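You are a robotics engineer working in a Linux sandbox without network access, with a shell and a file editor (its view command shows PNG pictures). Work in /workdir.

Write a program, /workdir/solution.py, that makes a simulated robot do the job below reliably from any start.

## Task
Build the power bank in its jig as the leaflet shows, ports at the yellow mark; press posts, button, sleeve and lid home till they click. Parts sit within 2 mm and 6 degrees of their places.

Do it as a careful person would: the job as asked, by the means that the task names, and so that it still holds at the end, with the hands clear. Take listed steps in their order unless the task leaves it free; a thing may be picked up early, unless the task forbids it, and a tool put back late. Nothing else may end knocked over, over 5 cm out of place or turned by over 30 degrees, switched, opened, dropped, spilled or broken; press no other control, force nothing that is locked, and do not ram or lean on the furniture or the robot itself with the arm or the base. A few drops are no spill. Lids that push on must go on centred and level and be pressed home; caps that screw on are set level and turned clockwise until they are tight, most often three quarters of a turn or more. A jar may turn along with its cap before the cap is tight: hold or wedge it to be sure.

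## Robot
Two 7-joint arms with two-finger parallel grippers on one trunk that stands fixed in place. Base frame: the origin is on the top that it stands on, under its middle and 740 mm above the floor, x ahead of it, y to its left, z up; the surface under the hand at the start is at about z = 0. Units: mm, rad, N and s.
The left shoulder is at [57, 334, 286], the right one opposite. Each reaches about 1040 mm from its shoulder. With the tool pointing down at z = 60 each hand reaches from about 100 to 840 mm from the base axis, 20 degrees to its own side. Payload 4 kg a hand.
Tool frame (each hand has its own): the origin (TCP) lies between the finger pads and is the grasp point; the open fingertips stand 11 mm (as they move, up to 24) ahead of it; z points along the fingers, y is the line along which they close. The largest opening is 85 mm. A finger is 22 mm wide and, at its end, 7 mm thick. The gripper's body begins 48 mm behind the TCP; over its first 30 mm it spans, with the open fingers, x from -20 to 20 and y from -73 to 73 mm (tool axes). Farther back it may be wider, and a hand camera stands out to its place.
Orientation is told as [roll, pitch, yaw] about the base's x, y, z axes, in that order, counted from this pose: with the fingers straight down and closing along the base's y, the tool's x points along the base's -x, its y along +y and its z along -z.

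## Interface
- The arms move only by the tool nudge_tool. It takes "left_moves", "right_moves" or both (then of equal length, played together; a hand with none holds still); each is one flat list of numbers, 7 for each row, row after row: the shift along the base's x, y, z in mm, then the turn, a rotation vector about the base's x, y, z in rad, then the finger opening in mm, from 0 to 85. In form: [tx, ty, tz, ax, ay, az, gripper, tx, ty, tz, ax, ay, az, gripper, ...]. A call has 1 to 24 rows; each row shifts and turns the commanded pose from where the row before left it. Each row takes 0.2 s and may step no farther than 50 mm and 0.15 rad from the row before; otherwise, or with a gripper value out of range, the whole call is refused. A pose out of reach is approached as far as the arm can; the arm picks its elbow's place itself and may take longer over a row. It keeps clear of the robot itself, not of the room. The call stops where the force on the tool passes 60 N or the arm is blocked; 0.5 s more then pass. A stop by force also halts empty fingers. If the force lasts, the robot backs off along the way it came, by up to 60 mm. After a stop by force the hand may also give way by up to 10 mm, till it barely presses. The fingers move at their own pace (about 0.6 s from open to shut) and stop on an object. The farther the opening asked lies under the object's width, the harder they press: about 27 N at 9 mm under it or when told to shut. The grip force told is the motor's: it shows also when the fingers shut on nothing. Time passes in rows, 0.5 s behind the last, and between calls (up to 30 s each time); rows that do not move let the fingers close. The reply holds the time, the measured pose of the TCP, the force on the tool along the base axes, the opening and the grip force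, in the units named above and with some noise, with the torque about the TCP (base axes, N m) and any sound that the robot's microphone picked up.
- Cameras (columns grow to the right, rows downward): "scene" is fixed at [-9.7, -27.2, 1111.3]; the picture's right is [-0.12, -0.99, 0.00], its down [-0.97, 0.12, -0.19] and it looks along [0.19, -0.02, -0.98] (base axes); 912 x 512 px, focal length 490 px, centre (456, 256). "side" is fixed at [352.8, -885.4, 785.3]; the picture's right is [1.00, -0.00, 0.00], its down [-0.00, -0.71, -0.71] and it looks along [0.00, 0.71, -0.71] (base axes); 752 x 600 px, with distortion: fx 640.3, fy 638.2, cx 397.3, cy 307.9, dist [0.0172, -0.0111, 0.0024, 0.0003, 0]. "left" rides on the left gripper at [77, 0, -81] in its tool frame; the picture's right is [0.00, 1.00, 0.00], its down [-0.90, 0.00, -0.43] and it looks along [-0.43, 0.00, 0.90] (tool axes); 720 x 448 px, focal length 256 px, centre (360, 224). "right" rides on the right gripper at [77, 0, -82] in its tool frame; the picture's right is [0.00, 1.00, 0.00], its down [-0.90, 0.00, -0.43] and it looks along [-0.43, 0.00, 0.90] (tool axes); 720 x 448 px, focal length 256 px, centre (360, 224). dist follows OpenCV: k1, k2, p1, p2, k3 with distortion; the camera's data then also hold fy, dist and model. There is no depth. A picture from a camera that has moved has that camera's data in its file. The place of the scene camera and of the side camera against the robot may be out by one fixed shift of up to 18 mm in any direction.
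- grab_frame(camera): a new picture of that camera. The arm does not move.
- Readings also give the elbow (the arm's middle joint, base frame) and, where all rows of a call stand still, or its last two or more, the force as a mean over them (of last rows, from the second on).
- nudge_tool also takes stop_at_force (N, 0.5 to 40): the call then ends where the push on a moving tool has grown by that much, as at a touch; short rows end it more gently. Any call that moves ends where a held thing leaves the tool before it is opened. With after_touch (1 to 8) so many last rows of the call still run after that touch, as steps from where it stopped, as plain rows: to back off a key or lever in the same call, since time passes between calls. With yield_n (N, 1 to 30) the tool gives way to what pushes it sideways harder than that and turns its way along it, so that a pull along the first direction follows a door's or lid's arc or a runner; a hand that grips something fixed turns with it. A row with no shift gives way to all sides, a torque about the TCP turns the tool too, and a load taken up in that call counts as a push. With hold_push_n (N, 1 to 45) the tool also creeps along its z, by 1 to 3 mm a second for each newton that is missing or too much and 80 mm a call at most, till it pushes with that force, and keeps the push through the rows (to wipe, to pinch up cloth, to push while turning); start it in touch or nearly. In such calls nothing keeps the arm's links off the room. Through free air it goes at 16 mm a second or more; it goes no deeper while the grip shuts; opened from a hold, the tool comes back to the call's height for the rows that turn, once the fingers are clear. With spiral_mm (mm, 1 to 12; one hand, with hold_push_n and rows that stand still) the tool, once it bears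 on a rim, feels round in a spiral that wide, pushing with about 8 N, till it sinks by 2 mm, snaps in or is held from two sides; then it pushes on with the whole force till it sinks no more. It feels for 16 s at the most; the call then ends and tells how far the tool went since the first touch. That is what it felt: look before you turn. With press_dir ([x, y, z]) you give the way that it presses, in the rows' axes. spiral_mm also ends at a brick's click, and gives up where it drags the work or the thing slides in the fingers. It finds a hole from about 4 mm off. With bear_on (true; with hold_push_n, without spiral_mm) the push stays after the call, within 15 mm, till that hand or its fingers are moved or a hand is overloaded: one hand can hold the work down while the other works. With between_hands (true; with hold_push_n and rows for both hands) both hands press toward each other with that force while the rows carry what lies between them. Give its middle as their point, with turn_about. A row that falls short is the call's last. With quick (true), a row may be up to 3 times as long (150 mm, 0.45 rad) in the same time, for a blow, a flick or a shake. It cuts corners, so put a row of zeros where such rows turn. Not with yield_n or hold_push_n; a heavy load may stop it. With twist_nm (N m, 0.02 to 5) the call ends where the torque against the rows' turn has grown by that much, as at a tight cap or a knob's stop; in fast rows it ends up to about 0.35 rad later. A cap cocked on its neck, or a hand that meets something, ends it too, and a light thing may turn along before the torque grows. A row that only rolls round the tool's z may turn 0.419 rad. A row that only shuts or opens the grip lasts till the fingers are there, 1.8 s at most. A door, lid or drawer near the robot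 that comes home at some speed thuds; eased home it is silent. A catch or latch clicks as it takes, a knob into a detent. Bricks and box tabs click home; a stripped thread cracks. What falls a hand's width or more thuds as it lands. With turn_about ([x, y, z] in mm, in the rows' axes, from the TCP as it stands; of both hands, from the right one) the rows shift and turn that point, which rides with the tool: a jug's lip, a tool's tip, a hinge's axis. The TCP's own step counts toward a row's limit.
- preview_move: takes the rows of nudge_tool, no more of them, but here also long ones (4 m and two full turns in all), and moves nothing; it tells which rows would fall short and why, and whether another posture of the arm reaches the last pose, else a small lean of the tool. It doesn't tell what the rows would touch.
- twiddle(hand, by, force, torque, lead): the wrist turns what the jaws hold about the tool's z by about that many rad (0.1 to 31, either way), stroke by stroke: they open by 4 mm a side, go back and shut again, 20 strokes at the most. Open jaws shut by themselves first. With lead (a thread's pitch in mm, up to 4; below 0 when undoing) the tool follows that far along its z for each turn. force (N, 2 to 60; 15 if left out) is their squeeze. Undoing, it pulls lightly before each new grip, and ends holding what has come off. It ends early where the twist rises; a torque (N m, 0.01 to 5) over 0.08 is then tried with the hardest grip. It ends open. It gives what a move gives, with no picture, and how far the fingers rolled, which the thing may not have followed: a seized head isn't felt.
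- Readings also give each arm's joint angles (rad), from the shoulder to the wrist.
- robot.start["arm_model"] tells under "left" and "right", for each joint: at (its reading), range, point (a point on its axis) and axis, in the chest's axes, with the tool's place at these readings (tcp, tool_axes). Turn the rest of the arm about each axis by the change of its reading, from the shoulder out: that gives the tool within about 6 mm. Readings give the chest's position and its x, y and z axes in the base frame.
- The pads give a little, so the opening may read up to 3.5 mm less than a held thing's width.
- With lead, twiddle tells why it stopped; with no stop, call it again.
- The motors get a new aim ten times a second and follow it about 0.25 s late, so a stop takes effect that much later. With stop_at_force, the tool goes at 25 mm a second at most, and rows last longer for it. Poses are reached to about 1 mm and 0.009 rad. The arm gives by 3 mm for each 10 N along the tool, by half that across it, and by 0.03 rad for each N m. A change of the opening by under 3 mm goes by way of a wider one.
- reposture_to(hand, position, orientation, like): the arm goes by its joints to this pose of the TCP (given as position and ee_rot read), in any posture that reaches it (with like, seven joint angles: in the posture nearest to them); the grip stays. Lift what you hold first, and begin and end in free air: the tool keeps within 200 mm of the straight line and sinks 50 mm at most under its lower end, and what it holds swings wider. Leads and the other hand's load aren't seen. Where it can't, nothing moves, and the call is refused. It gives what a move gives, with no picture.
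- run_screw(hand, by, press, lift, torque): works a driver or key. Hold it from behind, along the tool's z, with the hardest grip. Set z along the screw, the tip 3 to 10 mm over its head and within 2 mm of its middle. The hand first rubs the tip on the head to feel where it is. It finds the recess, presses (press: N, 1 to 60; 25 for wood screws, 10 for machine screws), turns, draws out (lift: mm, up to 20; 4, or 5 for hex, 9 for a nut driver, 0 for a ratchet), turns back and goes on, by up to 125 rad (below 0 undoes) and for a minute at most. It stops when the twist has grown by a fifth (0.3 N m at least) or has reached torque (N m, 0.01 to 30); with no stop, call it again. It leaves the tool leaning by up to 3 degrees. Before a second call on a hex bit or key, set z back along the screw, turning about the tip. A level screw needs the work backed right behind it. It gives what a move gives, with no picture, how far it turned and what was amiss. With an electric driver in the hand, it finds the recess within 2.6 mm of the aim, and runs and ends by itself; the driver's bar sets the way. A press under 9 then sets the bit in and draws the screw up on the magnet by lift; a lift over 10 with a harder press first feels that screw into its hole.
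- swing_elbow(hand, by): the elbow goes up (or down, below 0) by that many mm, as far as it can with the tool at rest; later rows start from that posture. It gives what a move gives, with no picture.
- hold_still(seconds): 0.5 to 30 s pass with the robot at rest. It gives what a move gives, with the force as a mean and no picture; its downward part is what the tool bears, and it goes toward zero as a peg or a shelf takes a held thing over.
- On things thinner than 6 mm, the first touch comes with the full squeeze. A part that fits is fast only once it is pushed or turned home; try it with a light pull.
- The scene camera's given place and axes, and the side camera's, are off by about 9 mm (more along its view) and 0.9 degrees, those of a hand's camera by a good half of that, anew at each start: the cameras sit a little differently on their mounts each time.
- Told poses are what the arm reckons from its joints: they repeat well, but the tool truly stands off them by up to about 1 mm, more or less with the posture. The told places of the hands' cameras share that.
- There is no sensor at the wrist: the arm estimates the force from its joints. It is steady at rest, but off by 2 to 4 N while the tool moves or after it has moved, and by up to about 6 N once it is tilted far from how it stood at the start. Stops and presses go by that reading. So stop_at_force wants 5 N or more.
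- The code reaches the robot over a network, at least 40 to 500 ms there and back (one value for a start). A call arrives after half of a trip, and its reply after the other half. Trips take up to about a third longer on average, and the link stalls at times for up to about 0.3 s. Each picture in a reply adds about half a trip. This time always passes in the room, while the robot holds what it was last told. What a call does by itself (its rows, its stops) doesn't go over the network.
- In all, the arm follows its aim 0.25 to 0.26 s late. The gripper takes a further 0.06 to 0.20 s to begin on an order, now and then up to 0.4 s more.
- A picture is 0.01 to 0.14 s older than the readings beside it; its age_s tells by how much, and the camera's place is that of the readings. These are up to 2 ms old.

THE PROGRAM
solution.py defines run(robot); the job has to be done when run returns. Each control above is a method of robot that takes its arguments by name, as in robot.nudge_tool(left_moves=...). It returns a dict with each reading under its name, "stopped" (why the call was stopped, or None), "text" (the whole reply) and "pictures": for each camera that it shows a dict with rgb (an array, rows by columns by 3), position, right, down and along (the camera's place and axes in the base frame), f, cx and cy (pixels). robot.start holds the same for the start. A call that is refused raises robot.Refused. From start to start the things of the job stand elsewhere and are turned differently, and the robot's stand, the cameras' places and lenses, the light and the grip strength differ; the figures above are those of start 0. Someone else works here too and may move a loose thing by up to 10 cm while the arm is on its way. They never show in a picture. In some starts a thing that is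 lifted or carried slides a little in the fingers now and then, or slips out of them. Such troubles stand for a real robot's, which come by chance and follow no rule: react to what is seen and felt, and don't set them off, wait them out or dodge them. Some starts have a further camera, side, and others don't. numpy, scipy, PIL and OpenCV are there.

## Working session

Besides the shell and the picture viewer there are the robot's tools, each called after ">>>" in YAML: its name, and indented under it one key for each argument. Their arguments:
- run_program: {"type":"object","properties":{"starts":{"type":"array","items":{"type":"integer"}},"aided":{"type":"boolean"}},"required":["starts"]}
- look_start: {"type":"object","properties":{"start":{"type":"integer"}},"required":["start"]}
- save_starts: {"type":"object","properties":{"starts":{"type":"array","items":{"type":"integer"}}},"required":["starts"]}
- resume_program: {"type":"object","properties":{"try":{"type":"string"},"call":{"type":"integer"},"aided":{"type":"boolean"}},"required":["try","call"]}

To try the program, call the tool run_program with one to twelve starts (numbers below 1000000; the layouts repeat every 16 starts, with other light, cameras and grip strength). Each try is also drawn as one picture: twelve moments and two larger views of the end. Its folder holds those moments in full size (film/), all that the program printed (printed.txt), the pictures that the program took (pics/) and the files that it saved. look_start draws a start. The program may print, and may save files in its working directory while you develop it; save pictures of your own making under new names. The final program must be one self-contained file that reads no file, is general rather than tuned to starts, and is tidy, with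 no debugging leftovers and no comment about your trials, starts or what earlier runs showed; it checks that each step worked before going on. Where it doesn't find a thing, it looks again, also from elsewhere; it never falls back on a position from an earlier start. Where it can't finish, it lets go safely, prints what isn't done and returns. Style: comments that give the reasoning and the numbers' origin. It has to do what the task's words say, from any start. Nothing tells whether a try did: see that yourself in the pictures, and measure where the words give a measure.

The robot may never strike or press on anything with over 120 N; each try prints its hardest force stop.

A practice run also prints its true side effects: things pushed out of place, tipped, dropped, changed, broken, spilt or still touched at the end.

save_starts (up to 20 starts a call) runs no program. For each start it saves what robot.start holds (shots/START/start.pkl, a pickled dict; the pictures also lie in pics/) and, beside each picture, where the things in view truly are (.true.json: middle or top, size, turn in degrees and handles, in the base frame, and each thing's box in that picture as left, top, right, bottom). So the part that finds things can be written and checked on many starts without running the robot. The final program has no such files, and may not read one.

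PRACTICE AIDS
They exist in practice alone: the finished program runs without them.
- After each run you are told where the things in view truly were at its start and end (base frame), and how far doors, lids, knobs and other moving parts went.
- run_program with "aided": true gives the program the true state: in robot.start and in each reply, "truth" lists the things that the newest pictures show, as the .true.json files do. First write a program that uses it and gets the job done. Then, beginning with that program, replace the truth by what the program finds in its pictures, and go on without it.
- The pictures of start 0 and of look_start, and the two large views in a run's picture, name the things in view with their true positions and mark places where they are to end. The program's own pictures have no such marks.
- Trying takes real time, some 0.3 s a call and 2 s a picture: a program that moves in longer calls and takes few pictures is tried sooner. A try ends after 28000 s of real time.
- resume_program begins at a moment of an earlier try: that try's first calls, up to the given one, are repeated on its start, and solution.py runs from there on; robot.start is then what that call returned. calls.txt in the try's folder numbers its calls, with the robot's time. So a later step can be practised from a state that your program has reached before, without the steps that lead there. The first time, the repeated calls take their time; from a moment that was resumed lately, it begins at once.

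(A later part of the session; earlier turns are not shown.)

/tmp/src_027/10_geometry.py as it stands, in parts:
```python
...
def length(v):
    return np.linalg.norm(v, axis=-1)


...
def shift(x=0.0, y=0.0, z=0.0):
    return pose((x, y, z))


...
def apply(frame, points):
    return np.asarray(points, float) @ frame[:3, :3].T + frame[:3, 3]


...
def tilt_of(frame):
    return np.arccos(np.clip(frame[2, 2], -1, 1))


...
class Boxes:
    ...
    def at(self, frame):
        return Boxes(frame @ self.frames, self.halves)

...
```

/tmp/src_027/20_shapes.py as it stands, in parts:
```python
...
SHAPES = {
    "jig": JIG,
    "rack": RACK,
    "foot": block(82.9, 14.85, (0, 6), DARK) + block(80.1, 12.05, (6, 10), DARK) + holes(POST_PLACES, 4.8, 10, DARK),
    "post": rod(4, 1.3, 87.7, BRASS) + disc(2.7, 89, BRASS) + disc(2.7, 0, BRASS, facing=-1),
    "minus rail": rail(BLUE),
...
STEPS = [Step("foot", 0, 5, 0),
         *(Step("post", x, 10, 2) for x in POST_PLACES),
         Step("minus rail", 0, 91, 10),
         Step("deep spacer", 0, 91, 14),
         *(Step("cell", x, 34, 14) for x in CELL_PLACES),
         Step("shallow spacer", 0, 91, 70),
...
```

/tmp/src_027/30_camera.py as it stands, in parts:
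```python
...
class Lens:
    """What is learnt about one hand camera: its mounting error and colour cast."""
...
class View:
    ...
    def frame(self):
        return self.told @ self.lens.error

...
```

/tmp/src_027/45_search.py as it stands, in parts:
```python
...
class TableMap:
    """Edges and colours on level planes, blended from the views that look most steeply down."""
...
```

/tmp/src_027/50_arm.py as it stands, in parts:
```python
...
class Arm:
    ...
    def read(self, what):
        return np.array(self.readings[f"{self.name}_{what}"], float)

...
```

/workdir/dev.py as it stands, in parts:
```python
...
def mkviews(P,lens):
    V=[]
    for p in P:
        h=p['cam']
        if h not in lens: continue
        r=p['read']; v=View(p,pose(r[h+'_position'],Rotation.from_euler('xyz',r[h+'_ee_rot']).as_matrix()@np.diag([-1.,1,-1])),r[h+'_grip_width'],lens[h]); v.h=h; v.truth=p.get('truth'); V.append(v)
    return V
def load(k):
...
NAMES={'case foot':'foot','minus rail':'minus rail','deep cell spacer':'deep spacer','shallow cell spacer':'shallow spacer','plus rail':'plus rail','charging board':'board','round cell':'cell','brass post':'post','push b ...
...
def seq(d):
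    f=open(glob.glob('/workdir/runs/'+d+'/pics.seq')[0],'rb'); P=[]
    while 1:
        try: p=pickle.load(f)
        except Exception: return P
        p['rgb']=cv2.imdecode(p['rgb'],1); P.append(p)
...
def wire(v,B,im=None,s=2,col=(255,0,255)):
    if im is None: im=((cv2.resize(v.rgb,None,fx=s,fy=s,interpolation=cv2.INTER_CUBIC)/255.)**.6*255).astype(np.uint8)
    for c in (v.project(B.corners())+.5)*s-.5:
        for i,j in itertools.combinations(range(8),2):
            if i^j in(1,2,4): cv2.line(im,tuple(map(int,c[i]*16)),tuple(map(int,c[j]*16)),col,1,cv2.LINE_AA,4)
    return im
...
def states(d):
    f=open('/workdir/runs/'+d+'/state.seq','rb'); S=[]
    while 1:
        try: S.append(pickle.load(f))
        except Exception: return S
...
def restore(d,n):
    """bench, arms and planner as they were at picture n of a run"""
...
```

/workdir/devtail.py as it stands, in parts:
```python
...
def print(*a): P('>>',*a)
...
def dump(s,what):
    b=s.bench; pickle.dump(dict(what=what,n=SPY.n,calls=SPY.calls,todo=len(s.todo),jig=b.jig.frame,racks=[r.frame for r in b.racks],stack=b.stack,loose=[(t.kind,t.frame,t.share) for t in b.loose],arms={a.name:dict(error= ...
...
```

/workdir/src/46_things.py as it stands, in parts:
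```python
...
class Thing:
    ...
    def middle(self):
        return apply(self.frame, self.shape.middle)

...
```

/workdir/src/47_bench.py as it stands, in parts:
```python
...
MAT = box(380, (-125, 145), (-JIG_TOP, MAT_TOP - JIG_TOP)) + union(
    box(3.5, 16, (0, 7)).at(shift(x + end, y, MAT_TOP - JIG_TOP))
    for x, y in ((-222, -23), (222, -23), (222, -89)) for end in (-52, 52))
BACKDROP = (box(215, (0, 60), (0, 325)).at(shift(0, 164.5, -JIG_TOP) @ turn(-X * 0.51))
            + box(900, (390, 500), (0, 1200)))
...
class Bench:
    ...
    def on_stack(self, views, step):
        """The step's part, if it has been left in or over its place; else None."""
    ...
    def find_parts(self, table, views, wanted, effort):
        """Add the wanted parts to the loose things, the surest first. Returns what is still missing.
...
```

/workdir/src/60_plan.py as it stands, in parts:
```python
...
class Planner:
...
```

```bash
cd /workdir && cat crops.py mont.py | head -60; cat > t24.py <<'E'
from dev import *
ims=[]
for d,n,p in (('029_start88',51,(538,-49,4)),('029_start86',95,(538,128,4))):
    V,B,A,PL,st=restore(d,n)
    print(B.jig.frame[:3,3],[(t.kind,t.middle.astype(int).tolist()) for t in B.loose])
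    for v in V[n:n+3]:
        im=wire(v,BACKDROP[:1].at(B.jig.frame)+MAT[:1].at(B.jig.frame),s=1); ims.append(im)
cv2.imwrite('/tmp/a.png',np.vstack([np.hstack(ims[0:2]),np.hstack(ims[2:4]),np.hstack(ims[4:6])])[...,::-1])
E
python t24.py; cat shots/8/pics/*scene.true.json | python -c "
import json,sys
for t in json.load(sys.stdin): print(t)" | cut -c1-260
```

```text
from dev import *
from PIL import Image
def crops(d,p,rng,n=3,s=2,w=420,h=280):
    V,S=runviews(d); p=np.array(p,float); ims=[]
    for v in nearest(V[rng],p,n):
        c=(v.project(p)*s).astype(int); im=np.pad(bright(v,s=s),((h//2,h//2),(w//2,w//2),(0,0))); ims.append(im[c[1]:c[1]+h,c[0]:c[0]+w].copy()); cv2.putText(ims[-1],d[-2:]+' #%d'%V.index(v),(3,14),0,.5,(255,255,0))
    return np.hstack(ims)
if __name__=='__main__':
  Image.fromarray(np.vstack([np.hstack([crops('025_start73',(444,20,22),slice(29,34),2),crops('025_start73',(453,-253,21),slice(60,65),1)]),crops('025_start69',(292,48,20),slice(77,82)),crops('025_start74',(282,13,13),slice(225,233),s=6),crops('025_start79',(340,0,60),slice(291,297),s=1)])).save('/tmp/a.png')
import sys,cv2,numpy as np
def mont(ims,cols,out,scale=1):
    h=max(i.shape[0] for i in ims); w=max(i.shape[1] for i in ims); rows=-(-len(ims)//cols)
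    M=np.zeros((rows*h,cols*w,3),np.uint8)
    for k,i in enumerate(ims): M[k//cols*h:k//cols*h+i.shape[0],k%cols*w:k%cols*w+i.shape[1]]=i
    if scale!=1: M=cv2.resize(M,None,fx=scale,fy=scale,interpolation=cv2.INTER_AREA if scale<1 else cv2.INTER_CUBIC)
    cv2.imwrite(out,M[...,::-1])
[380.02   0.83  22.01] [('plus rail', [291, -221, 17]), ('deep spacer', [243, 8, 14]), ('minus rail', [356, 222, 17]), ('lid', [514, -423, 9]), ('sleeve', [489, -221, 51]), ('cell', [401, -231, 41]), ('cell', [424, -153, 41]), ('shallow spacer', [587, 323, 5]), ('cell', [137, -249, 33]), ('board', [314, -60, 14]), ('button', [568, -242, 4]), ('cell', [460, 62, 41]), ('cell', [298, 188, 41]), ('cell', [470, 259, 42])]
[380.35   0.03  22.  ] [('minus rail', [357, 222, 17]), ('button', [474, 105, 12]), ('deep spacer', [423, 222, 17]), ('board', [481, -430, 5]), ('lid', [423, -221, 12]), ('shallow spacer', [547, 321, 11]), ('plus rail', [291, -222, 17]), ('sleeve', [300, -36, 51]), ('cell', [211, 65, 33]), ('cell', [486, -299, 43]), ('cell', [190, 281, 33]), ('cell', [221, -313, 9]), ('cell', [293, 424, 7]), ('cell', [159, -268, 9]), ('post', [538, 127, 4])]
time_s
things
```

View /tmp/a.png

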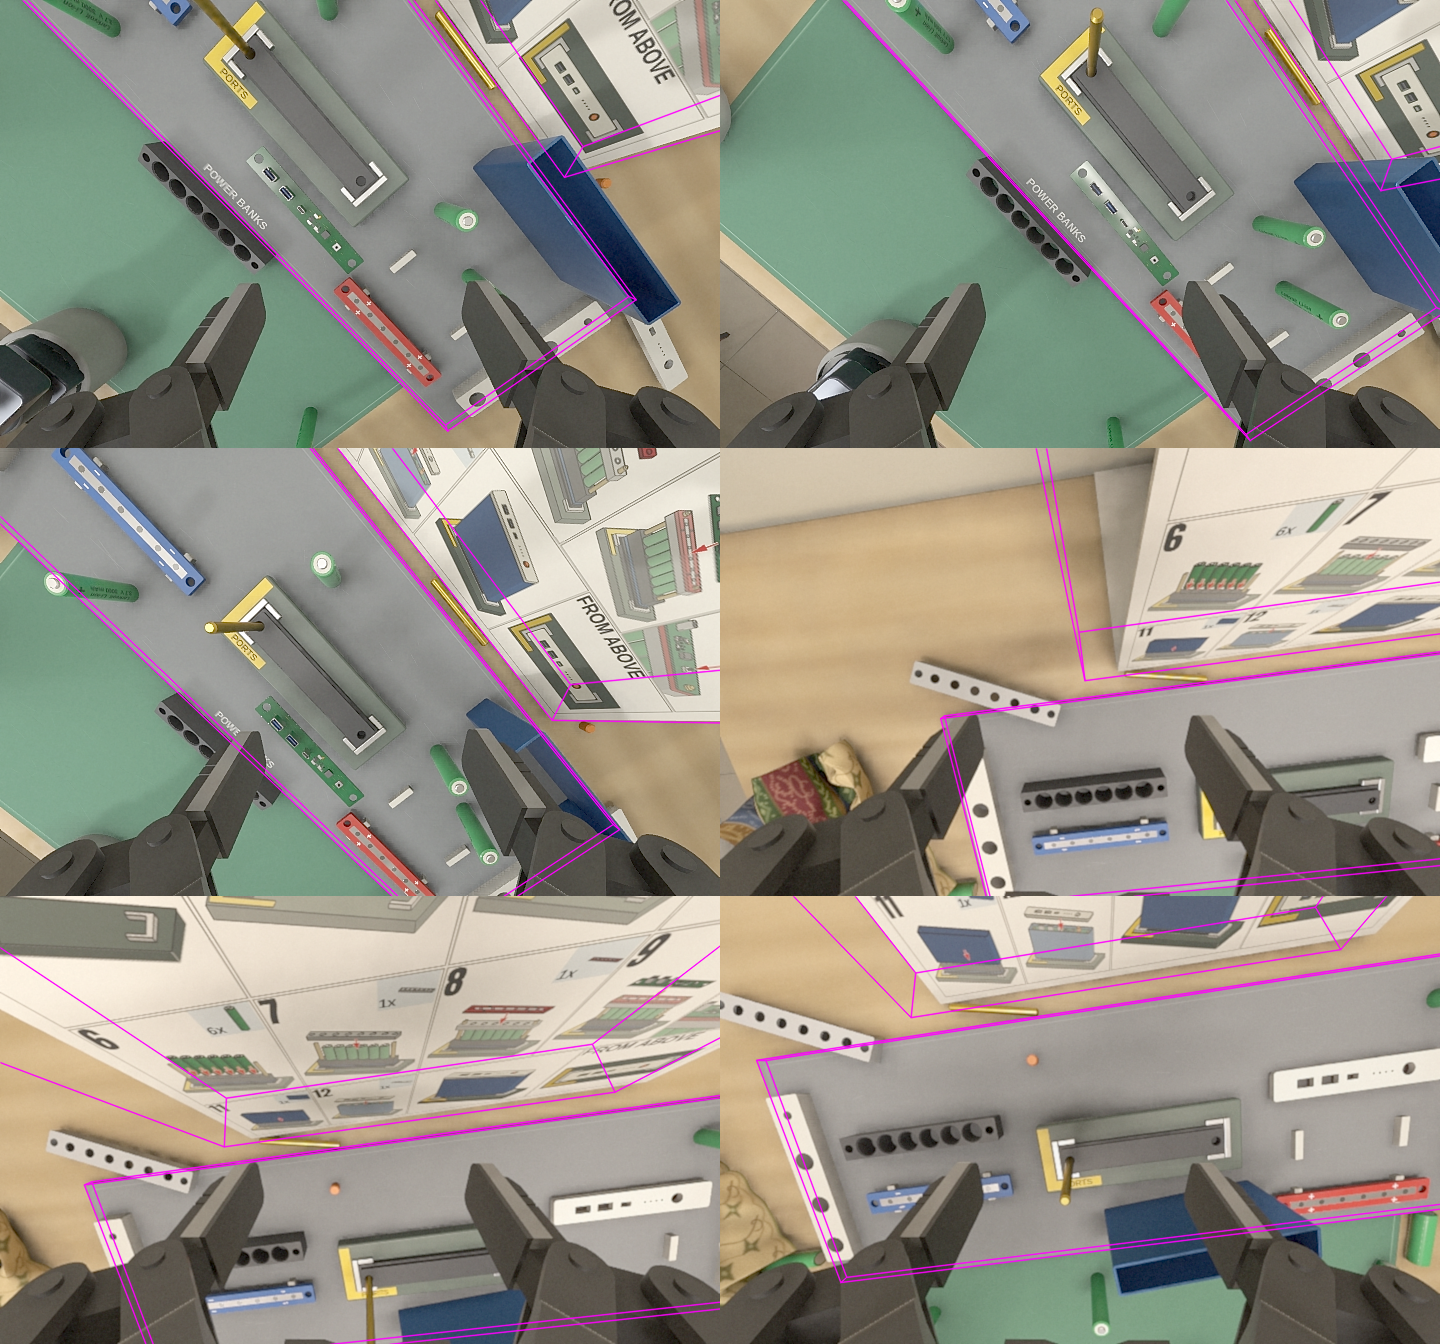

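```bash
cd /workdir && grep -H -A7 "SHOVE" runs/02[1-9]*/log.txt | grep -E "SHOVE|found|feel|missing \{'" | cut -c6-200 | head -70
```

```text
022_start52/log.txt:  SHOVE [540 -18   4] right [ 0.33 -0.   -0.94] [   0 -279    0] 6s call 11
022_start52/log.txt-  found post [540 -19   6] [0.   1.   0.01] q0.69 truth 539 -18 z-24--12 y0 t90
022_start52/log.txt:  SHOVE [540 -19   6] left [ 0.62 -0.   -0.79] [   0 -279    0] 6s call 27
022_start52/log.txt-  search 25s, effort 1, missing {'post': 1}
022_start52/log.txt-  found plus rail [ 291 -222   17] [0. 0. 1.] q0.83 truth 291 -222 z-7--2 y-90 t0
023_start52/log.txt:  SHOVE [540 -18   4] left [ 0.25 -0.   -0.97] [   0 -279    0] 5s call 11
023_start52/log.txt-  feel: left 2.9 [534.   43.   29.7] [-1.3  2.   1.6]
023_start52/log.txt-  found post [ 538 -291    4] [-0.   -1.    0.01] q0.75 truth 538 -292 z-24--12 y0 t90
025_start73/log.txt:  SHOVE [ 507 -222   46] right [-0.48 -0.   -0.88] [ 0 49  0] 1s call 306
025_start74/log.txt:  SHOVE [282 -29  11] left [ 0.25  0.   -0.97] [ 0 49  0] 1s call 885
025_start74/log.txt-  found button [280  13  11] [0. 0. 1.] q0.75 truth 282 13 z-16--2 y-180 t90
025_start79/log.txt:  SHOVE [243   0  20] left [ 0.  0. -1.] [ 0 49  0] 5s call 1149
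025_start79/log.txt-  found sleeve [239  41  20] [-0.   -0.99 -0.13] q0.60 truth 240 41 z-22-20 y-90 t98
029_start80/log.txt:  SHOVE [ 371 -104   23] right [-0. -0. -1.] [  0 -49   0] 3s call 1135
029_start85/log.txt:  SHOVE [426   8  20] left [-0.48  0.   -0.88] [  0 -49   0] 3s call 87
029_start85/log.txt-  found foot [430 -34  20] [-0.    0.12  0.99] q0.67 truth 432 -35 z-15-6 y90 t157
029_start85/log.txt:  SHOVE [440  78  16] left [-0.  0. -1.] [-9 49  0] 3s call 498
029_start85/log.txt-  found minus rail [437  86  10] [0. 0. 1.] q0.82 truth 439 86 z-14--9 y-80 t0
029_start95/log.txt:  SHOVE [331 -41  25] left [-0.  0. -1.] [  0 -49   0] 1s call 589
029_start95/log.txt-  found cell [328 -75  17] [-0. -1. -0.] q0.61 truth 328 -74 z-18-8 y176 t90
```

```bash
cd /workdir && grep -h -oE " w[0-9]+\.[0-9]" runs/02*/log.txt | sort | uniq -c | sort -k2.2n | awk '{printf "%s:%s ",$2,$1}'; echo; grep -h "recover call" runs/02*/log.txt | grep -oE "\], -?[0-9.]+\)" | sort | uniq -c | sort -k3n | head; grep -n -A60 "DROP" runs/029_start80/log.txt | sed -n '/== board/,$p' | head -70 | cut -c1-170; cat src/40_fit.py
```

```text
w17.6:1 w28.1:1 w66.8:1 w7.1:1 w7.4:1 w2.3:2 w2.4:2 w20.0:2 w20.1:2 w7.2:2 w19.9:4 w29.5:4 w7.5:4 w18.3:5 w57.6:7 w6.6:8 w6.7:8 w27.5:10 w10.5:11 w10.4:25 w23.9:32 w17.8:35 w6.8:36 w17.9:38 w8.2:42 w30.1:52 w18.4:53 w30.0:65 w10.3:66 w8.0:67 w18.1:78 w18.5:91 w8.1:92 w24.1:104 w7.9:106 w29.9:129 w24.0:191 w18.0:262 
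    107 ], 0.0)
      1 ], 5.6)
      9 ], 7.9)
      4 ], 8.1)
      4 ], 8.2)
      3 ], 10.3)
      3 ], 18.1)
      2 ], 18.5)
      1 ], 29.5)
      4 ], 29.9)
# ---------------------------------------------------------------------------
# Fitting a shape to pictures
# ---------------------------------------------------------------------------

STEP = 0.5  # pixels between the samples of a profile


def colour_match(rgb, colour):
    """How well each pixel fits a colour, from 0 to 1."""
    pale_x, pale_y, full_x, full_y, tolerance, darkest, brightest = np.moveaxis(COLOURS[colour], -1, 0)
    red, green, blue = np.moveaxis(rgb, -1, 0)
    x, y = np.log((red + 12) / (green + 12)) - pale_x, np.log((blue + 12) / (green + 12)) - pale_y
    run_x, run_y = full_x - pale_x, full_y - pale_y
    along = np.clip((x * run_x + y * run_y) / (run_x ** 2 + run_y ** 2), 0, 1)
    hue = np.exp(-0.5 * ((x - along * run_x) ** 2 + (y - along * run_y) ** 2) / tolerance ** 2)
    bright = np.maximum(np.maximum(red, green), blue)
    return hue * np.clip(np.minimum(bright - darkest, brightest - bright) / 60 + 0.5, 0, 1)


class Edges:
    """A shape's outline in one view, with the picture's edges across it."""

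    def __init__(self, view, shape, hiders, spacing):
        self.view = view
        point, tangent, out, colour = shape.outline(view.eye)
        pixel = view.project(point)
        along = view.project(point + tangent) - pixel
        # Thin the points out to an even spacing in the picture.
        inside = view.shows(point)
        keep = np.flatnonzero(np.diff((length(along) * inside).cumsum() // spacing, prepend=0))
        keep = keep[~(hiders + shape.hiders + view.hiders).hide(view.eye, point[keep])]
        self.point, self.pixel, self.colour = point[keep], pixel[keep], colour[keep]
        self.along = unit(along[keep])
        self.normal = self.along[:, ::-1] * (-1, 1)  # out of the face, as it is seen from the front

    def __len__(self):
        return len(self.point)

    def rates(self, pivot):
        """Pixels that each point moves outward per shift and turn of the pivot frame."""
        camera = self.view.frame
        local = apply(inverse(camera), self.point)
        push = np.column_stack([self.normal, -(self.normal * local[:, :2]).sum(axis=1) / local[:, 2]])
        push = (push * self.view.f / local[:, 2:]) @ camera[:3, :3].T @ pivot[:3, :3]
        return np.column_stack([push, np.cross(apply(inverse(pivot), self.point), push)])

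    def scan(self, reach):
        """The edges within reach: how much each looks like the face's, and its offset."""
        steps = int(reach / STEP) + 6
        offsets = np.arange(-steps, steps + 1) * STEP
        line = self.pixel[:, None] + self.normal[:, None] * offsets[:, None]
        left, middle, right = (sample(self.view.rgb, line + self.along[:, None] * side, cv2.INTER_CUBIC)
                               .astype(np.float32) for side in (-1, 0, 1))
        rgb = ndimage.gaussian_filter1d(left + middle + right, 1.1, axis=1) / 3
        slope = length(np.gradient(rgb, STEP, axis=1))
        sideways = ndimage.uniform_filter1d(length(right - left), 3, axis=1) / 2
        before, after = np.roll(slope, 1, axis=1), np.roll(slope, -1, axis=1)
        peak = (slope > before) & (slope >= after) & (np.abs(offsets) <= reach)
        where = offsets + STEP * 0.5 * (after - before) / np.maximum(2 * slope - before - after, 1e-3) * peak
        # Grain gives slopes of about 2 levels a pixel, more where it is bright.
        contrast = np.maximum(slope ** 2 - sideways ** 2, 0) / (2.5 + rgb.mean(axis=2) / 25) ** 2
        inner = colour_match(rgb * self.view.lens.gain, self.colour[:, None])
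        inner = np.maximum(np.roll(inner, 2, axis=1), np.roll(inner, 4, axis=1))
        return peak * contrast / (1 + contrast) * (0.15 + 0.85 * inner), where


def moved(pivot, change):
    return pivot @ pose(change[:3]) @ turn(change[3:]) @ inverse(pivot)


def best_change(score, rates, spread, so_far):
    """Random search for the small move that puts most points on edges."""
    random = np.random.default_rng(0)
    rows, middle = np.arange(len(score))[:, None] * score.shape[1], score.shape[1] // 2
    mean, scatter = np.zeros(6), np.eye(6)
    for _ in range(9):
        tries = mean + random.standard_normal((160, 6)) @ np.linalg.cholesky(scatter).T
        offsets = (rates * spread / STEP) @ tries.T
        blur = np.clip(0.5 * np.median(offsets.std(axis=1)), 1.2, 12)
        soft = np.minimum(ndimage.gaussian_filter1d(score, blur, axis=1) * blur * 2.5, 1)
        columns = np.clip(offsets + middle + 0.5, 0, 2 * middle).astype(int)
        merit = soft.ravel()[rows + columns].mean(axis=0) - 0.004 * ((tries + so_far / spread) ** 2).sum(axis=1)
        elite = tries[np.argsort(-merit)[:20]]
        mean, scatter = elite.mean(axis=0), 0.7 * np.cov(elite.T) + 0.3 * scatter
    return mean * spread


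def nearest_edges(score, where, offsets, width):
    """For each point, the weight and offset of the best edge near it."""
    weights = score * np.exp(-0.5 * ((where - offsets[:, None]) / width) ** 2)
    best = (np.arange(len(score)), weights.argmax(axis=1))
    return weights[best], where[best]


def polish(score, where, rates, spread, so_far, worth=150):
    """Least squares on the nearest edges. Neighbours share their errors, so all
    of them count as no more than `worth` edges that are good to a pixel."""
    change = np.zeros(len(spread))
    for width in (1.2, 1.0, 0.8, 0.6, 0.6):
        weight, offset = nearest_edges(score, where, rates @ change, width)
        weight = weight * worth / max(weight.sum(), worth)
        normal = rates.T @ (rates * weight[:, None]) + np.diag(spread ** -2.0)
        change = np.linalg.solve(normal, rates.T @ (weight * offset) - so_far / spread ** 2)
    return change


def fit(shape, frame, views, spread, hiders=Boxes(), pivot=None):
    """Move a shape from a guess onto its edges in the views.

    `spread` tells how far off the guess may be, in shifts and turns of the
    pivot frame (by default the shape's axes, at its middle). Returns the
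    pose and the share of the outline that the pictures bear out.
    """
    pivot = frame @ pose(shape.middle) if pivot is None else pivot
    spread, total, share = np.array(spread, float), np.zeros(6), 0.0
    hiders = hiders.near(pivot[:3, 3], 250)
    for searching, spacing in ((True, 5), (False, 3), (False, 3)):
        placed = shape.at(moved(pivot, total) @ frame)
        outlines = [edges for view in views if len(edges := Edges(view, placed, hiders, spacing))]
        if sum(map(len, outlines)) < 6:
            return frame, 0.0
        rates = np.concatenate([edges.rates(pivot) for edges in outlines])
        reach = np.clip(2.5 * np.percentile(length(rates * spread), 90), 3, 40) if searching else 3
        score, where = map(np.concatenate, zip(*(edges.scan(reach) for edges in outlines)))
        change = best_change(score, rates, spread, total) if searching else polish(score, where, rates, spread, total)
        total += change
        # Each axis needs its own support, or any long edge would pass for a bar.
        telling = unit(rates[:, :3]) ** 2 + 1e-3
        share = np.cbrt(np.prod(nearest_edges(score, where, rates @ change, 1.0)[0] @ telling / telling.sum(axis=0)))
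    return moved(pivot, total) @ frame, share


def evidence(shape, views, hiders=Boxes(), chance=0.4):
    """The length of outline (half pixels) that the pictures bear out, beyond the share that chance would."""
    total = 0.0
    for view in views:
        if len(edges := Edges(view, shape, hiders, 1.5)):
            total += 3 * (nearest_edges(*edges.scan(3), np.zeros(len(edges)), 0.8)[0] - chance).sum()
    return total


def calibrate_by_shapes(views, things):
    """Trim a camera's mount on level things of known height, and their places with it."""
    spread = np.array([(0.7, 1.0, 2.0, 0.002, 0.002, 0.002)] + [(2, 2, 0.01, 1e-4, 1e-4, 0.01)] * len(things)).ravel()
    total = np.zeros(len(spread))
    for _ in range(4):
        scans, rates = [], []
        for (number, thing), view in itertools.product(enumerate(things, 1), views):
            if len(edges := Edges(view, thing.shape.at(thing.frame), Boxes(), 10)):
                rate = np.zeros((len(edges), 1 + len(things), 6))
                rate[:, 0], rate[:, number] = -edges.rates(view.frame), edges.rates(thing.frame)
                scans.append(edges.scan(3))
                rates.append(rate.reshape(len(edges), -1))
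        change = polish(*map(np.concatenate, (*zip(*scans), rates)), spread, total, worth=2000)
        total += change
        mount, *others = (moved(np.eye(4), step) for step in change.reshape(-1, 6))
        views[0].lens.error = views[0].lens.error @ mount
        for thing, move in zip(things, others):
            thing.frame = thing.frame @ move
```

```bash
cd /workdir && rm -rf /tmp/src_029 && cp -r src /tmp/src_029 && sed -n '/== board/,$p' runs/029_start80/log.txt | head -60 | cut -c1-170; sed -n '/== button/,$p' runs/029_start85/log.txt | head -30 | cut -c1-170; cat t22.py; cat src/45_search.py
```

```text
== board 0  t=1399 call=833 pic=211
 pick right [ 212 -356   14] c5.5 g2.0 o14 q0.54
  aim #211 [-1.0 1.3 -2.6|11 49 -3] q0.50 truth 212 -357 z-14--1 y88 t0
  aim #212 [0.3 0.1 -0.3|1 25 5] q0.54 truth 212 -357 z-14--1 y88 t0
  side board [ 28 195   0 195   0 195  28 195] up 1.0 
  grip #213 [-0.3 -0.3 -0.1|1 0 -6] q0.64 w6.8  [-1.1  0.1  1.5]
  DROP stack [332 -71 164] call 851
>> board: slipped out
  recover call 851 pic 214 [([332, -72, 165], 0.0)]
  on stack None
  side board [23 10  0 23  0 23 10 23] up 0.6 TURNED
  found board [ 382 -104   20] [0.   0.78 0.63] q0.42 truth 391 -106 z-21-6 y-93 t130
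  search 36s, effort 1, missing {}
 pick right [ 382 -104   20] c6.4 g3.9 o14 q0.42
  aim #219 [0.2 0.2 -0.5|5 69 7] q0.34 truth 391 -106 z-21-6 y-93 t130
  aim #220 [-0.3 -0.7 1.2|-10 -48 -1] q0.41 truth 391 -106 z-21-6 y-93 t130
  side board [0 0 0 0 0 0 0 0] up 0.6 
>> board: the fingers did not close properly on the board
  recover call 876 pic 221 []
  on stack None
  side board [ 69 112   0 112   0 112  69 112] up 0.6 
  found board [ 377 -104   21] [ 0.   -0.78  0.62] q0.48 truth 386 -106 z-21-6 y-94 t130
  search 37s, effort 1, missing {}
 pick right [ 377 -104   21] c7.3 g2.9 o14 q0.48
  aim #226 [0.1 -0.1 0.5|0 12 0] q0.50 truth 386 -106 z-21-6 y-94 t130
  aim #227 [-0.1 0.1 -0.5|0 2 0] q0.49 truth 386 -106 z-21-6 y-94 t130
  side board [ 8 22  0 22  0 22  8 22] up 0.6 
>> board: the fingers did not close properly on the board
  recover call 902 pic 228 []
  on stack None
  side board [96 83  0 96  0 96 82 96] up 0.6 TURNED
  found board [ 374 -104   21] [-0.    0.78  0.62] q0.46 truth 383 -106 z-21-6 y-92 t130
  search 37s, effort 1, missing {}
 pick right [ 374 -104   21] c10.1 g4.9 o14 q0.46
  aim #233 [0.1 0.1 0.4|7 20 0] q0.39 truth 383 -106 z-21-6 y-92 t130
  aim #234 [-0.5 0.2 -1.0|-17 2 8] q0.42 truth 383 -106 z-21-6 y-92 t130
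  side board [0 0 0 0 0 0 0 0] up 0.6 
>> board: the fingers did not close properly on the board
  recover call 928 pic 235 []
  on stack None
  side board [136  69   0 136   0 136  69 136] up 0.6 TURNED
  found board [ 374 -104   21] [-0.    0.78  0.62] q0.45 truth 383 -106 z-21-6 y-92 t130
  search 43s, effort 1, missing {}
 pick right [ 374 -104   21] c11.9 g5.3 o14 q0.45
  aim #240 [0.1 -0.0 0.3|0 16 -1] q0.49 truth 383 -106 z-21-6 y-92 t130
  aim #241 [-0.1 0.0 0.6|-6 0 -4] q0.45 truth 383 -106 z-21-6 y-92 t130
  side board [0 0 0 0 0 0 0 0] up 0.6 
>> board: the fingers did not close properly on the board
  recover call 954 pic 242 []
  on stack None
  search 45s, effort 1, missing {'board': 1}
  side button [0 0] up 1.0 
  side lid [  84  692 -209  692 -408  692   84  692] up 1.0 
  search 33s, effort 0, missing {'board': 1}
  side lid [   4  596  -80  624 -379  624    4  596] up 1.0 
  side button [0 0] up 1.0 
  search 133s, effort 1, missing {'board': 1}
  side lid [  18  680  -68  747 -364  747   18  680] up 1.0 
  side button [0 0] up 1.0 
  side board [27 34  0 34  0 34 27 34] up 0.8 
== button 48  t=1770 call=953 pic=246
 pick left [289  18  12] c2.1 g0.0 o14 q0.83
  aim #246 [0.0 0.3 -0.1|0 0 0] q0.83 truth 290 18 z-14--3 y-122 t0
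  aim #247 [-0.2 -0.0 -0.5|0 0 0] q0.66 truth 290 18 z-14--3 y-122 t0
  side button [ 0 59] up 1.0 
  grip #248 [0.0 0.1 0.6|0 0 0] q0.38 w10.3 searched [-0.8 -0.4  1.4]
  DROP lift [289  18  99] call 971
>> button: slipped out
  recover call 971 pic 249 [([289, 18, 99], 0.0)]
  on stack None
  side button [0 0] up 1.0 
  found button [309  32  13] [0. 0. 1.] q0.75 truth 310 32 z-14--3 y13 t180
  search 0s, effort 1, missing {}
 pick left [309  32  13] c2.3 g0.0 o14 q0.75
  aim #254 [-0.1 0.0 0.3|0 0 0] q0.79 truth 310 32 z-14--3 y13 t180
>> button: the button is not where it was seen
  recover call 990 pic 256 []
  on stack None
  side button [0 0] up 1.0 
  found button [282  83  13] [-0.  0.  1.] q0.77 truth 283 83 z-14--3 y-16 t180
  search 0s, effort 1, missing {}
 pick left [282  83  13] c2.5 g0.0 o14 q0.77
  aim #261 [0.0 -0.2 0.4|0 0 0] q0.78 truth 283 83 z-14--3 y-16 t180
  aim #262 [0.1 -0.2 -0.2|0 0 0] q0.71 truth 283 83 z-14--3 y-16 t180
  side button [0 7] up 1.0 
  grip #263 [-0.0 0.4 0.2|0 0 0] q0.53 w10.3 searched [-0.3  0.3 -1.2]
  grip #264 [-0.0 0.1 -0.0|0 0 0] q0.56 w10.3 searched [ 0.4  0.2 -0.9]
  grip #265 [-0.0 -0.0 -0.0|0 0 0] q0.54 w10.3 searched [-0.2  1.1 -1. ]
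  grip #266 [-0.0 -0.0 -0.2|0 0 0] q0.50 w10.3 searched [ 0.6  0.4 -0.7]
  stack [0.9 0.2 -0.3|-1 0 2] q0.47
from dev import *
def rivals(t):
    if t.kind=='button':
        return [pose(t.middle)@turn(v)@pose(-t.shape.middle) for v in (0*X,PI*X,*(spokes(1.6)*PI/2))]
    return [t.frame@shift(x) for x in (-66,-44,-22,0,22,44,66)]
def test(d,n,kind,frame,sets):
    V,B,A,PL,st=restore(d,n); B.loose=[t for t in B.loose if t.kind!=kind]; H=B.hiders()
    for s in sets:
        t=Thing(kind,frame).refit(V[s],3,H).refit(V[s],2,H); t0=time.time(); R=[Thing(kind,f).refit(V[s],2,H) for f in rivals(t)]
        print(d,s,'%.2f'%t.share,np.array([r.share for r in R]),'%.1fs'%(time.time()-t0)); print('       ev',np.array([evidence(r.shape.at(r.frame),V[s],H) for r in R]).astype(int),max(R,key=lambda r:r.share).frame[:3,2])
test('025_start74',225,'button',shift(280,13,6),[slice(225,230),slice(230,232),slice(230,231)])
test('025_start74',220,'button',shift(282,-29,6),[slice(220,225)])
test('025_start74',217,'button',shift(266,-55,8),[slice(217,219)])
test('025_start69',77,'deep spacer',shift(296,91,8)@turn(Z*np.radians(-96)),[slice(77,82),slice(82,84)])
for k in (0,3,4,7,11):
    V,T,J=load(k); B=bench(k); b=[t for t in B.loose if t.kind=='button'][0]; H=B.hiders(but=b); N=nearest_views(V,b.middle,5)
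    print(k,np.array([Thing('button',f).refit(N,2,H).share for f in rivals(b)]))
# ---------------------------------------------------------------------------
# Searching the table for a shape
# ---------------------------------------------------------------------------

GRID = 2.0  # mm for each pixel of a map


class TableMap:
    """Edges and colours on level planes, blended from the views that look most steeply down."""

    def __init__(self, views, low, high):
        self.low = np.array(low, float)
        self.size = tuple(int(n) for n in (high - self.low) / GRID)
        self.layers, self.planes = [self.flatten(view) for view in views], {}

    @staticmethod
    def flatten(view):
        """The view as a camera that looks straight down would have it."""
        slopes = np.arange(-200, 201) / 200
        rays = np.dstack([*np.meshgrid(slopes, slopes), -np.ones((401, 401))])
        points = view.eye + rays * view.eye[2]
        rgb = cv2.GaussianBlur(sample(view.rgb, view.project(points)) * view.lens.gain, (0, 0), 0.7)
        dx, dy = (cv2.Sobel(rgb, -1, *order, scale=1 / 8) for order in ((1, 0), (0, 1)))
        # An edge's direction is doubled, so that it is the same from either side.
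        edges = np.dstack([(dx * dx - dy * dy).sum(axis=2), 2 * (dx * dy).sum(axis=2)])
        edges /= ((dx * dx + dy * dy).sum(axis=2) + (3 + rgb.mean(axis=2) / 20) ** 2)[..., None]
        weight = view.shows(points) * length(rays) ** -16 * (300 / view.eye[2]) ** 2
        return view.eye, np.clip(rgb, 0, 255).astype(np.uint8), np.dstack([edges, weight]).astype(np.float32)

    def plane(self, height, colour):
        if (height, colour) not in self.planes:
            total = np.zeros((*self.size[::-1], 4), np.float32)
            for eye, rgb, rest in self.layers:
                weight = rest[..., 2:]
                layer = np.dstack([rest[..., :2], colour_match(rgb.astype(np.float32), colour), weight ** 0]) * weight
                scale = (eye[2] - height) / 200 / GRID
                to_map = np.column_stack([np.eye(2) * scale, (eye[:2] - self.low) / GRID - 200 * scale])
                total += cv2.warpAffine(layer, to_map, self.size)
            self.planes[height, colour] = cv2.GaussianBlur(total[..., :3] / (total[..., 3:] + 1e-4), (0, 0), 0.8)
        return self.planes[height, colour]

    @staticmethod
    def template(shape):
        """A shape seen from above: edges along its outline, its colour inside and not outside."""
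        eye = Z * 1e5
        point, tangent, _, colour = shape.outline(eye)
        seen = ~shape.hiders.hide(eye, point)
        point, tangent, colour = point[seen], tangent[seen, :2], colour[seen]
        main, out, weight = np.bincount(colour).argmax(), unit(tangent)[:, ::-1] * (1, -1), length(tangent)
        reach = int(np.abs(point[:, :2]).max() / GRID) + 3
        kernel = np.zeros((2 * reach + 1, 2 * reach + 1, 3), np.float32)
        for channel, offset, value in ((0, 0, out[:, 0] ** 2 - out[:, 1] ** 2), (1, 0, 2 * out[:, 0] * out[:, 1]),
                                       (2, -1.5, 0.6 * (colour == main)), (2, 3, -0.3 * (colour == main))):
            column, row = np.round((point[:, :2] + out * offset) / GRID + reach).astype(int).T
            np.add.at(kernel[..., channel], (row, column), value * weight / weight.sum())
        return kernel, np.median(point[:, 2]), main

    def guesses(self, shape, rest, yaws, supports, count):
        """The likeliest poses of a shape that rests in this way at one of these heights."""
        best, poses = np.full(self.size[::-1], -1, np.float32), []
        which = np.zeros(best.shape, int)
        for yaw in yaws:
            kernel, height, colour = self.template(shape.at(turn(Z * yaw) @ rest))
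            for support in supports:
                plane = self.plane(8 * ((height + support) // 8) + 4, colour)
                plane = cv2.copyMakeBorder(plane, *[len(kernel) // 2] * 4, cv2.BORDER_CONSTANT)
                score = cv2.matchTemplate(plane, kernel, cv2.TM_CCORR)
                which[score > best] = len(poses)
                best = np.maximum(best, score)
                poses.append(shift(z=support) @ turn(Z * yaw) @ rest)
        peaks = np.argwhere(best == ndimage.maximum_filter(best, 11))
        peaks = peaks[np.argsort(-best[tuple(peaks.T)])[:count]]
        return [shift(*(self.low + GRID * peak[::-1])) @ poses[which[tuple(peak)]] for peak in peaks]
```

```bash
cd /workdir && for i in 15 16 17 18; do echo "--- t$i"; head -30 t$i.py | cut -c1-220; done; cat devhead.py; nproc
```

```text
--- t15
from dev import *
ims=[]
for k in (0,1,5,6,7,9,15):
    V,B=survey_set(str(k))
    for t in B.loose:
        if t.kind=='cell' and abs(t.up[2])<.5:
            N=nearest_views(V,t.middle,5); H=B.hiders(t)+B.clutter; t.refit(N,1.5,H); o=t.turned_over().refit(N,1.5,H)
            print(k,t.middle.astype(int),t.frame[:2,2],'q %.2f %.2f'%(t.share,o.share),int(t.merit(X,N,H)),int(o.merit(X,N,H)),(o.middle-t.middle).round(1))
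            A=[v for v in V if v.shows(t.middle[None])[0]]
            for sgn in (1,-1):
                v=max(A,key=lambda v:sgn*unit(v.eye-t.middle)@t.frame[:3,2]/length(v.eye-t.middle))
                p=v.project(apply(t.frame,[(0,0,32.5+32.5*sgn)]))[0]; M=np.c_[np.eye(2)*5,90-5*p]
                im=cv2.warpAffine(bright(v),M,(180,180),flags=cv2.INTER_CUBIC); cv2.putText(im,'%d %s'%(k,'+-'[sgn<0]),(3,14),0,.5,(255,255,0)); ims.append(im)
mont(ims,8,'/tmp/a.png')
--- t16
from dev import *
for k in map(int,sys.argv[1:]):
    V,T,J=load(k); M=TableMap(V,*TABLE_AREA); B=Bench(); B.find_jig(M,V)
    C=candidates(M,V,'cell',(0,0),10,(0,8))
    for x in T:
        if x['name']=='round cell':
            t=min(C,key=lambda t:length(t.middle-x['centre'])); print(k,np.array(x['centre']).astype(int),x['tilt'],(t.middle-x['centre']).round(0),'%.2f'%t.share,B.clutter.grown(10).heights(t.solids.corners()).min(),'%.
    print([round(float(t.share),2) for t in C])
--- t17
from dev import *
from PIL import Image
def crops(d,p,rng,n=3,s=2,w=420,h=280):
    V,S=runviews(d); p=np.array(p,float); ims=[]
    for v in nearest(V[rng],p,n):
        c=(v.project(p)*s).astype(int); im=np.pad(bright(v,s=s),((h//2,h//2),(w//2,w//2),(0,0))); ims.append(im[c[1]:c[1]+h,c[0]:c[0]+w].copy()); cv2.putText(ims[-1],d[-2:]+' #%d'%V.index(v),(3,14),0,.5,(255,255,0))
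    return np.hstack(ims)
if __name__=='__main__':
  Image.fromarray(np.vstack([np.hstack([crops('025_start73',(444,20,22),slice(29,34),2),crops('025_start73',(453,-253,21),slice(60,65),1)]),crops('025_start69',(292,48,20),slice(77,82)),crops('025_start74',(282,13,13),sl
--- t18
from dev import *
for d,n0,n1 in [('020_start52',50,55),('020_start58',222,227),('020_start59',122,127),('020_start61',62,67),('020_start62',151,156)][:int(sys.argv[1])]:
    V,B,A,PL,st=restore(d,n1-1)
    for a in A: a.held=None
    vs=V[n0:n1]; t0=time.time(); th=B.on_stack(vs,st); print(d,st.kind,'on stack',th and (th.middle,th.up,th.share),'%.1fs'%(time.time()-t0))
    place=np.mean([v.eye for v in vs],0)
    B.loose=[t for t in B.loose if t.kind!=st.kind]
    if th: B.loose.append(th)
    else: B.find_parts(TableMap(vs,place[:2]-230,place[:2]+230),vs,[st.kind],1)
    th=B.loose[-1]; t0=time.time(); p=PL.pick(st,[th]); print(' ',th.kind,th.middle,p and (p.arm.name,p.cost,p.opening-p.grasp.width,p.grasp.width,(th.frame@p.grasp.tool)[:3,2:].T),'%.1fs'%(time.time()-t0))
    B.loose.remove(th); t0=time.time()
    try: r=PL.shoving(th); print('  shove',r[0].name,r[1][:3,2:].T.ravel(),r[2],'%.1fs'%(time.time()-t0))
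    except Mishap as e: print(e,'%.1fs'%(time.time()-t0))
import pickle,time
np.set_printoptions(precision=2,suppress=True,linewidth=170)
LOG=open('log.txt','w',buffering=1); PICS=open('pics.seq','wb')
import builtins
def P(*a): builtins.print(*a,file=LOG)
class Spy:
    def __init__(s,r): s.r=r; s.last=dict(r.start); s.n=0; s.truth=r.start.get('truth'); s.tag=''; s.calls=0
    def __getattr__(s,k):
        f=getattr(s.r,k)
        if k in('start','Refused'): return f
        def g(**a):
            s.calls+=1; r=f(**a)
            if k=='grab_frame':
                c=a['camera']; p=dict(r['pictures'][c]); s.truth=r.get('truth'); p['rgb']=cv2.imencode('.png',p['rgb'],[cv2.IMWRITE_PNG_COMPRESSION,1])[1]
                p.update(tag=s.tag,cam=c,truth=s.truth,read={k:v for k,v in s.last.items() if k not in('pictures','truth','arm_model')}); pickle.dump(p,PICS); PICS.flush(); s.n+=1
            elif 'clock' in r:
                s.last.update(r)
                if r.get('stopped') and 'as much as was asked' not in r['stopped']: P('   !stop',k,r['stopped'])
                if r.get('heard'): P('   !heard',r['heard'])
            return r
        return g
2
```

```bash
cd /workdir && cat > mkcases.py <<'E'
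from dev import *
import re
os.makedirs('/tmp/cases',exist_ok=True)
for f in sorted(glob.glob('runs/0[2-9]*/log.txt')):
    d=f.split('/')[1]
    if glob.glob(f'/tmp/cases/{d}_*') or not os.path.exists(f'runs/{d}/state.seq'): continue
    L=open(f).read().split('\n'); ns=[int(re.search(r'pic (\d+)',l)[1]) for i,l in enumerate(L) if 'recover call' in l and any('on stack' in x for x in L[i+1:i+3])]
    if not ns: continue
    P=seq(d); S=states(d)
    for n in ns:
        ps=[p for p in P[n:n+5] if abs(p['read'][p['cam']+'_position'][2]-188)<3 or abs(p['read'][p['cam']+'_position'][2]-212)<3]
        s=[s for s in S if s['n']<=n][-1]
        if len(ps)>1: pickle.dump((ps,s),open(f'/tmp/cases/{d}_{n:03d}.pkl','wb'))
E
cat > t25.py <<'E'
from dev import *
def case(f):
    ps,s=pickle.load(open(f,'rb')); lens={h:Lens() for h in('left','right')}
    for h in lens: lens[h].error=s['arms'][h]['error']; lens[h].gain=s['arms'][h]['gain']
    V=mkviews(ps,lens); B=Bench(); B.jig=Thing('jig',s['jig']); B.stack=s['stack']; B.racks=[Thing('rack',r) for r in s['racks']]; B.loose=[Thing(k,f) for k,f,q in s['loose']]
    for st in STEPS[:len(STEPS)-s['todo']]: B.built+=SHAPES[st.kind].at(shift(st.x,0,st.seat))
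    st=STEPS[len(STEPS)-s['todo']]
    if st.kind not in('cell','post'): B.loose=[t for t in B.loose if t.kind!=st.kind]
    T={tuple(np.round(np.array(t['centre'])/5)):t for v in V for t in v.truth or [] if NAMES.get(t['name'])==st.kind}.values()
    known=[t.middle for t in B.loose if t.kind==st.kind]+[apply(B.stack,SHAPES[x.kind].middle+(x.x,0,x.seat)) for x in STEPS[:len(STEPS)-s['todo']] if x.kind==st.kind]
    T=[t for t in T if all(length(k-t['centre'])>8 for k in known)]
    A=[Arm(None,dict(ps[-1]['read']),h) for h in('left','right')]
    return V,B,st,T,Planner(B,A)
if __name__=='__main__':
  kinds=sys.argv[1].split(',')
  for f in sorted(glob.glob('/tmp/cases/'+(sys.argv[2] if len(sys.argv)>2 else '')+'*')):
    V,B,st,T,PL=case(f)
    if (kinds!=['all'] and st.kind not in kinds) or not T: continue
    place=np.mean([v.eye for v in V],0); t0=time.time(); th=B.on_stack(V,st)
    if not th and not B.find_parts(TableMap(V,place[:2]-230,place[:2]+230),V,[st.kind],1): th=B.loose[-1]
    t=min(T,key=lambda t:length(th.middle-t['centre'])) if th else T[0]
    e=th and (length(th.middle-t['centre']),np.degrees(tilt_of(th.frame)))
    print(f[11:-4],st.kind,np.array(t['centre']).astype(int),'t%d'%t['tilt'],'NONE' if not th else 'd%.0f t%d q%.2f %s'%(*e,th.share,'BAD' if e[0]>6 or abs(e[1]-t['tilt'])>15 else ''),'%ds'%(time.time()-t0),flush=True)
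E
time python mkcases.py; ls /tmp/cases | wc -l; (python t25.py board > /tmp/o1 &  python t25.py button > /tmp/o2; wait; cat /tmp/o1 /tmp/o2)
```

```text
175
025_start65_219 board [469 -34  14] t0 d1 t0 q0.71  4s
025_start74_203 board [ 378 -145   21] t44 d1 t43 q0.59  17s
025_start79_253 board [ 399 -232   18] t4 d1 t4 q0.61  2s
025_start79_260 board [ 453 -178   14] t0 d1 t0 q0.65  2s
029_start80_214 board [ 391 -106   14] t130 d11 t51 q0.42 BAD 39s
029_start80_221 board [ 386 -106   14] t130 d11 t51 q0.48 BAD 40s
029_start80_228 board [ 383 -106   14] t130 d11 t51 q0.46 BAD 44s
029_start80_235 board [ 383 -106   14] t130 d11 t51 q0.45 BAD 43s
029_start80_242 board [ 381 -105   14] t130 d12 t47 q0.45 BAD 41s
029_start82_218 board [177 -79   6] t0 d1 t2 q0.57  2s
029_start89_182 board [295  -7  14] t0 d2 t0 q0.54  3s
020_start60_159 button [420 -41  13] t0 d1 t0 q0.82  1s
025_start65_236 button [218  97   5] t0 d1 t0 q0.83  0s
025_start74_220 button [283 -30  13] t90 d1 t0 q0.68 BAD 0s
025_start74_225 button [282  13  13] t90 d2 t0 q0.75 BAD 0s
025_start74_237 button [ 333 -140  115] t90 d2 t72 q0.52 BAD 22s
025_start74_249 button [ 337 -243   13] t90 d1 t89 q0.87  0s
025_start74_256 button [ 338 -245   13] t90 d2 t0 q0.69 BAD 1s
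025_start79_277 button [518 147  13] t0 d0 t0 q0.84  0s
029_start82_235 button [224 111  13] t0 d1 t0 q0.81  0s
029_start85_249 button [310  32  13] t180 d1 t0 q0.75 BAD 0s
029_start85_256 button [283  83  13] t180 d1 t0 q0.77 BAD 1s
029_start89_199 button [436 -51  13] t0 d1 t0 q0.84  0s
real	0m37.091s
user	0m34.748s
sys	0m2.301s
```

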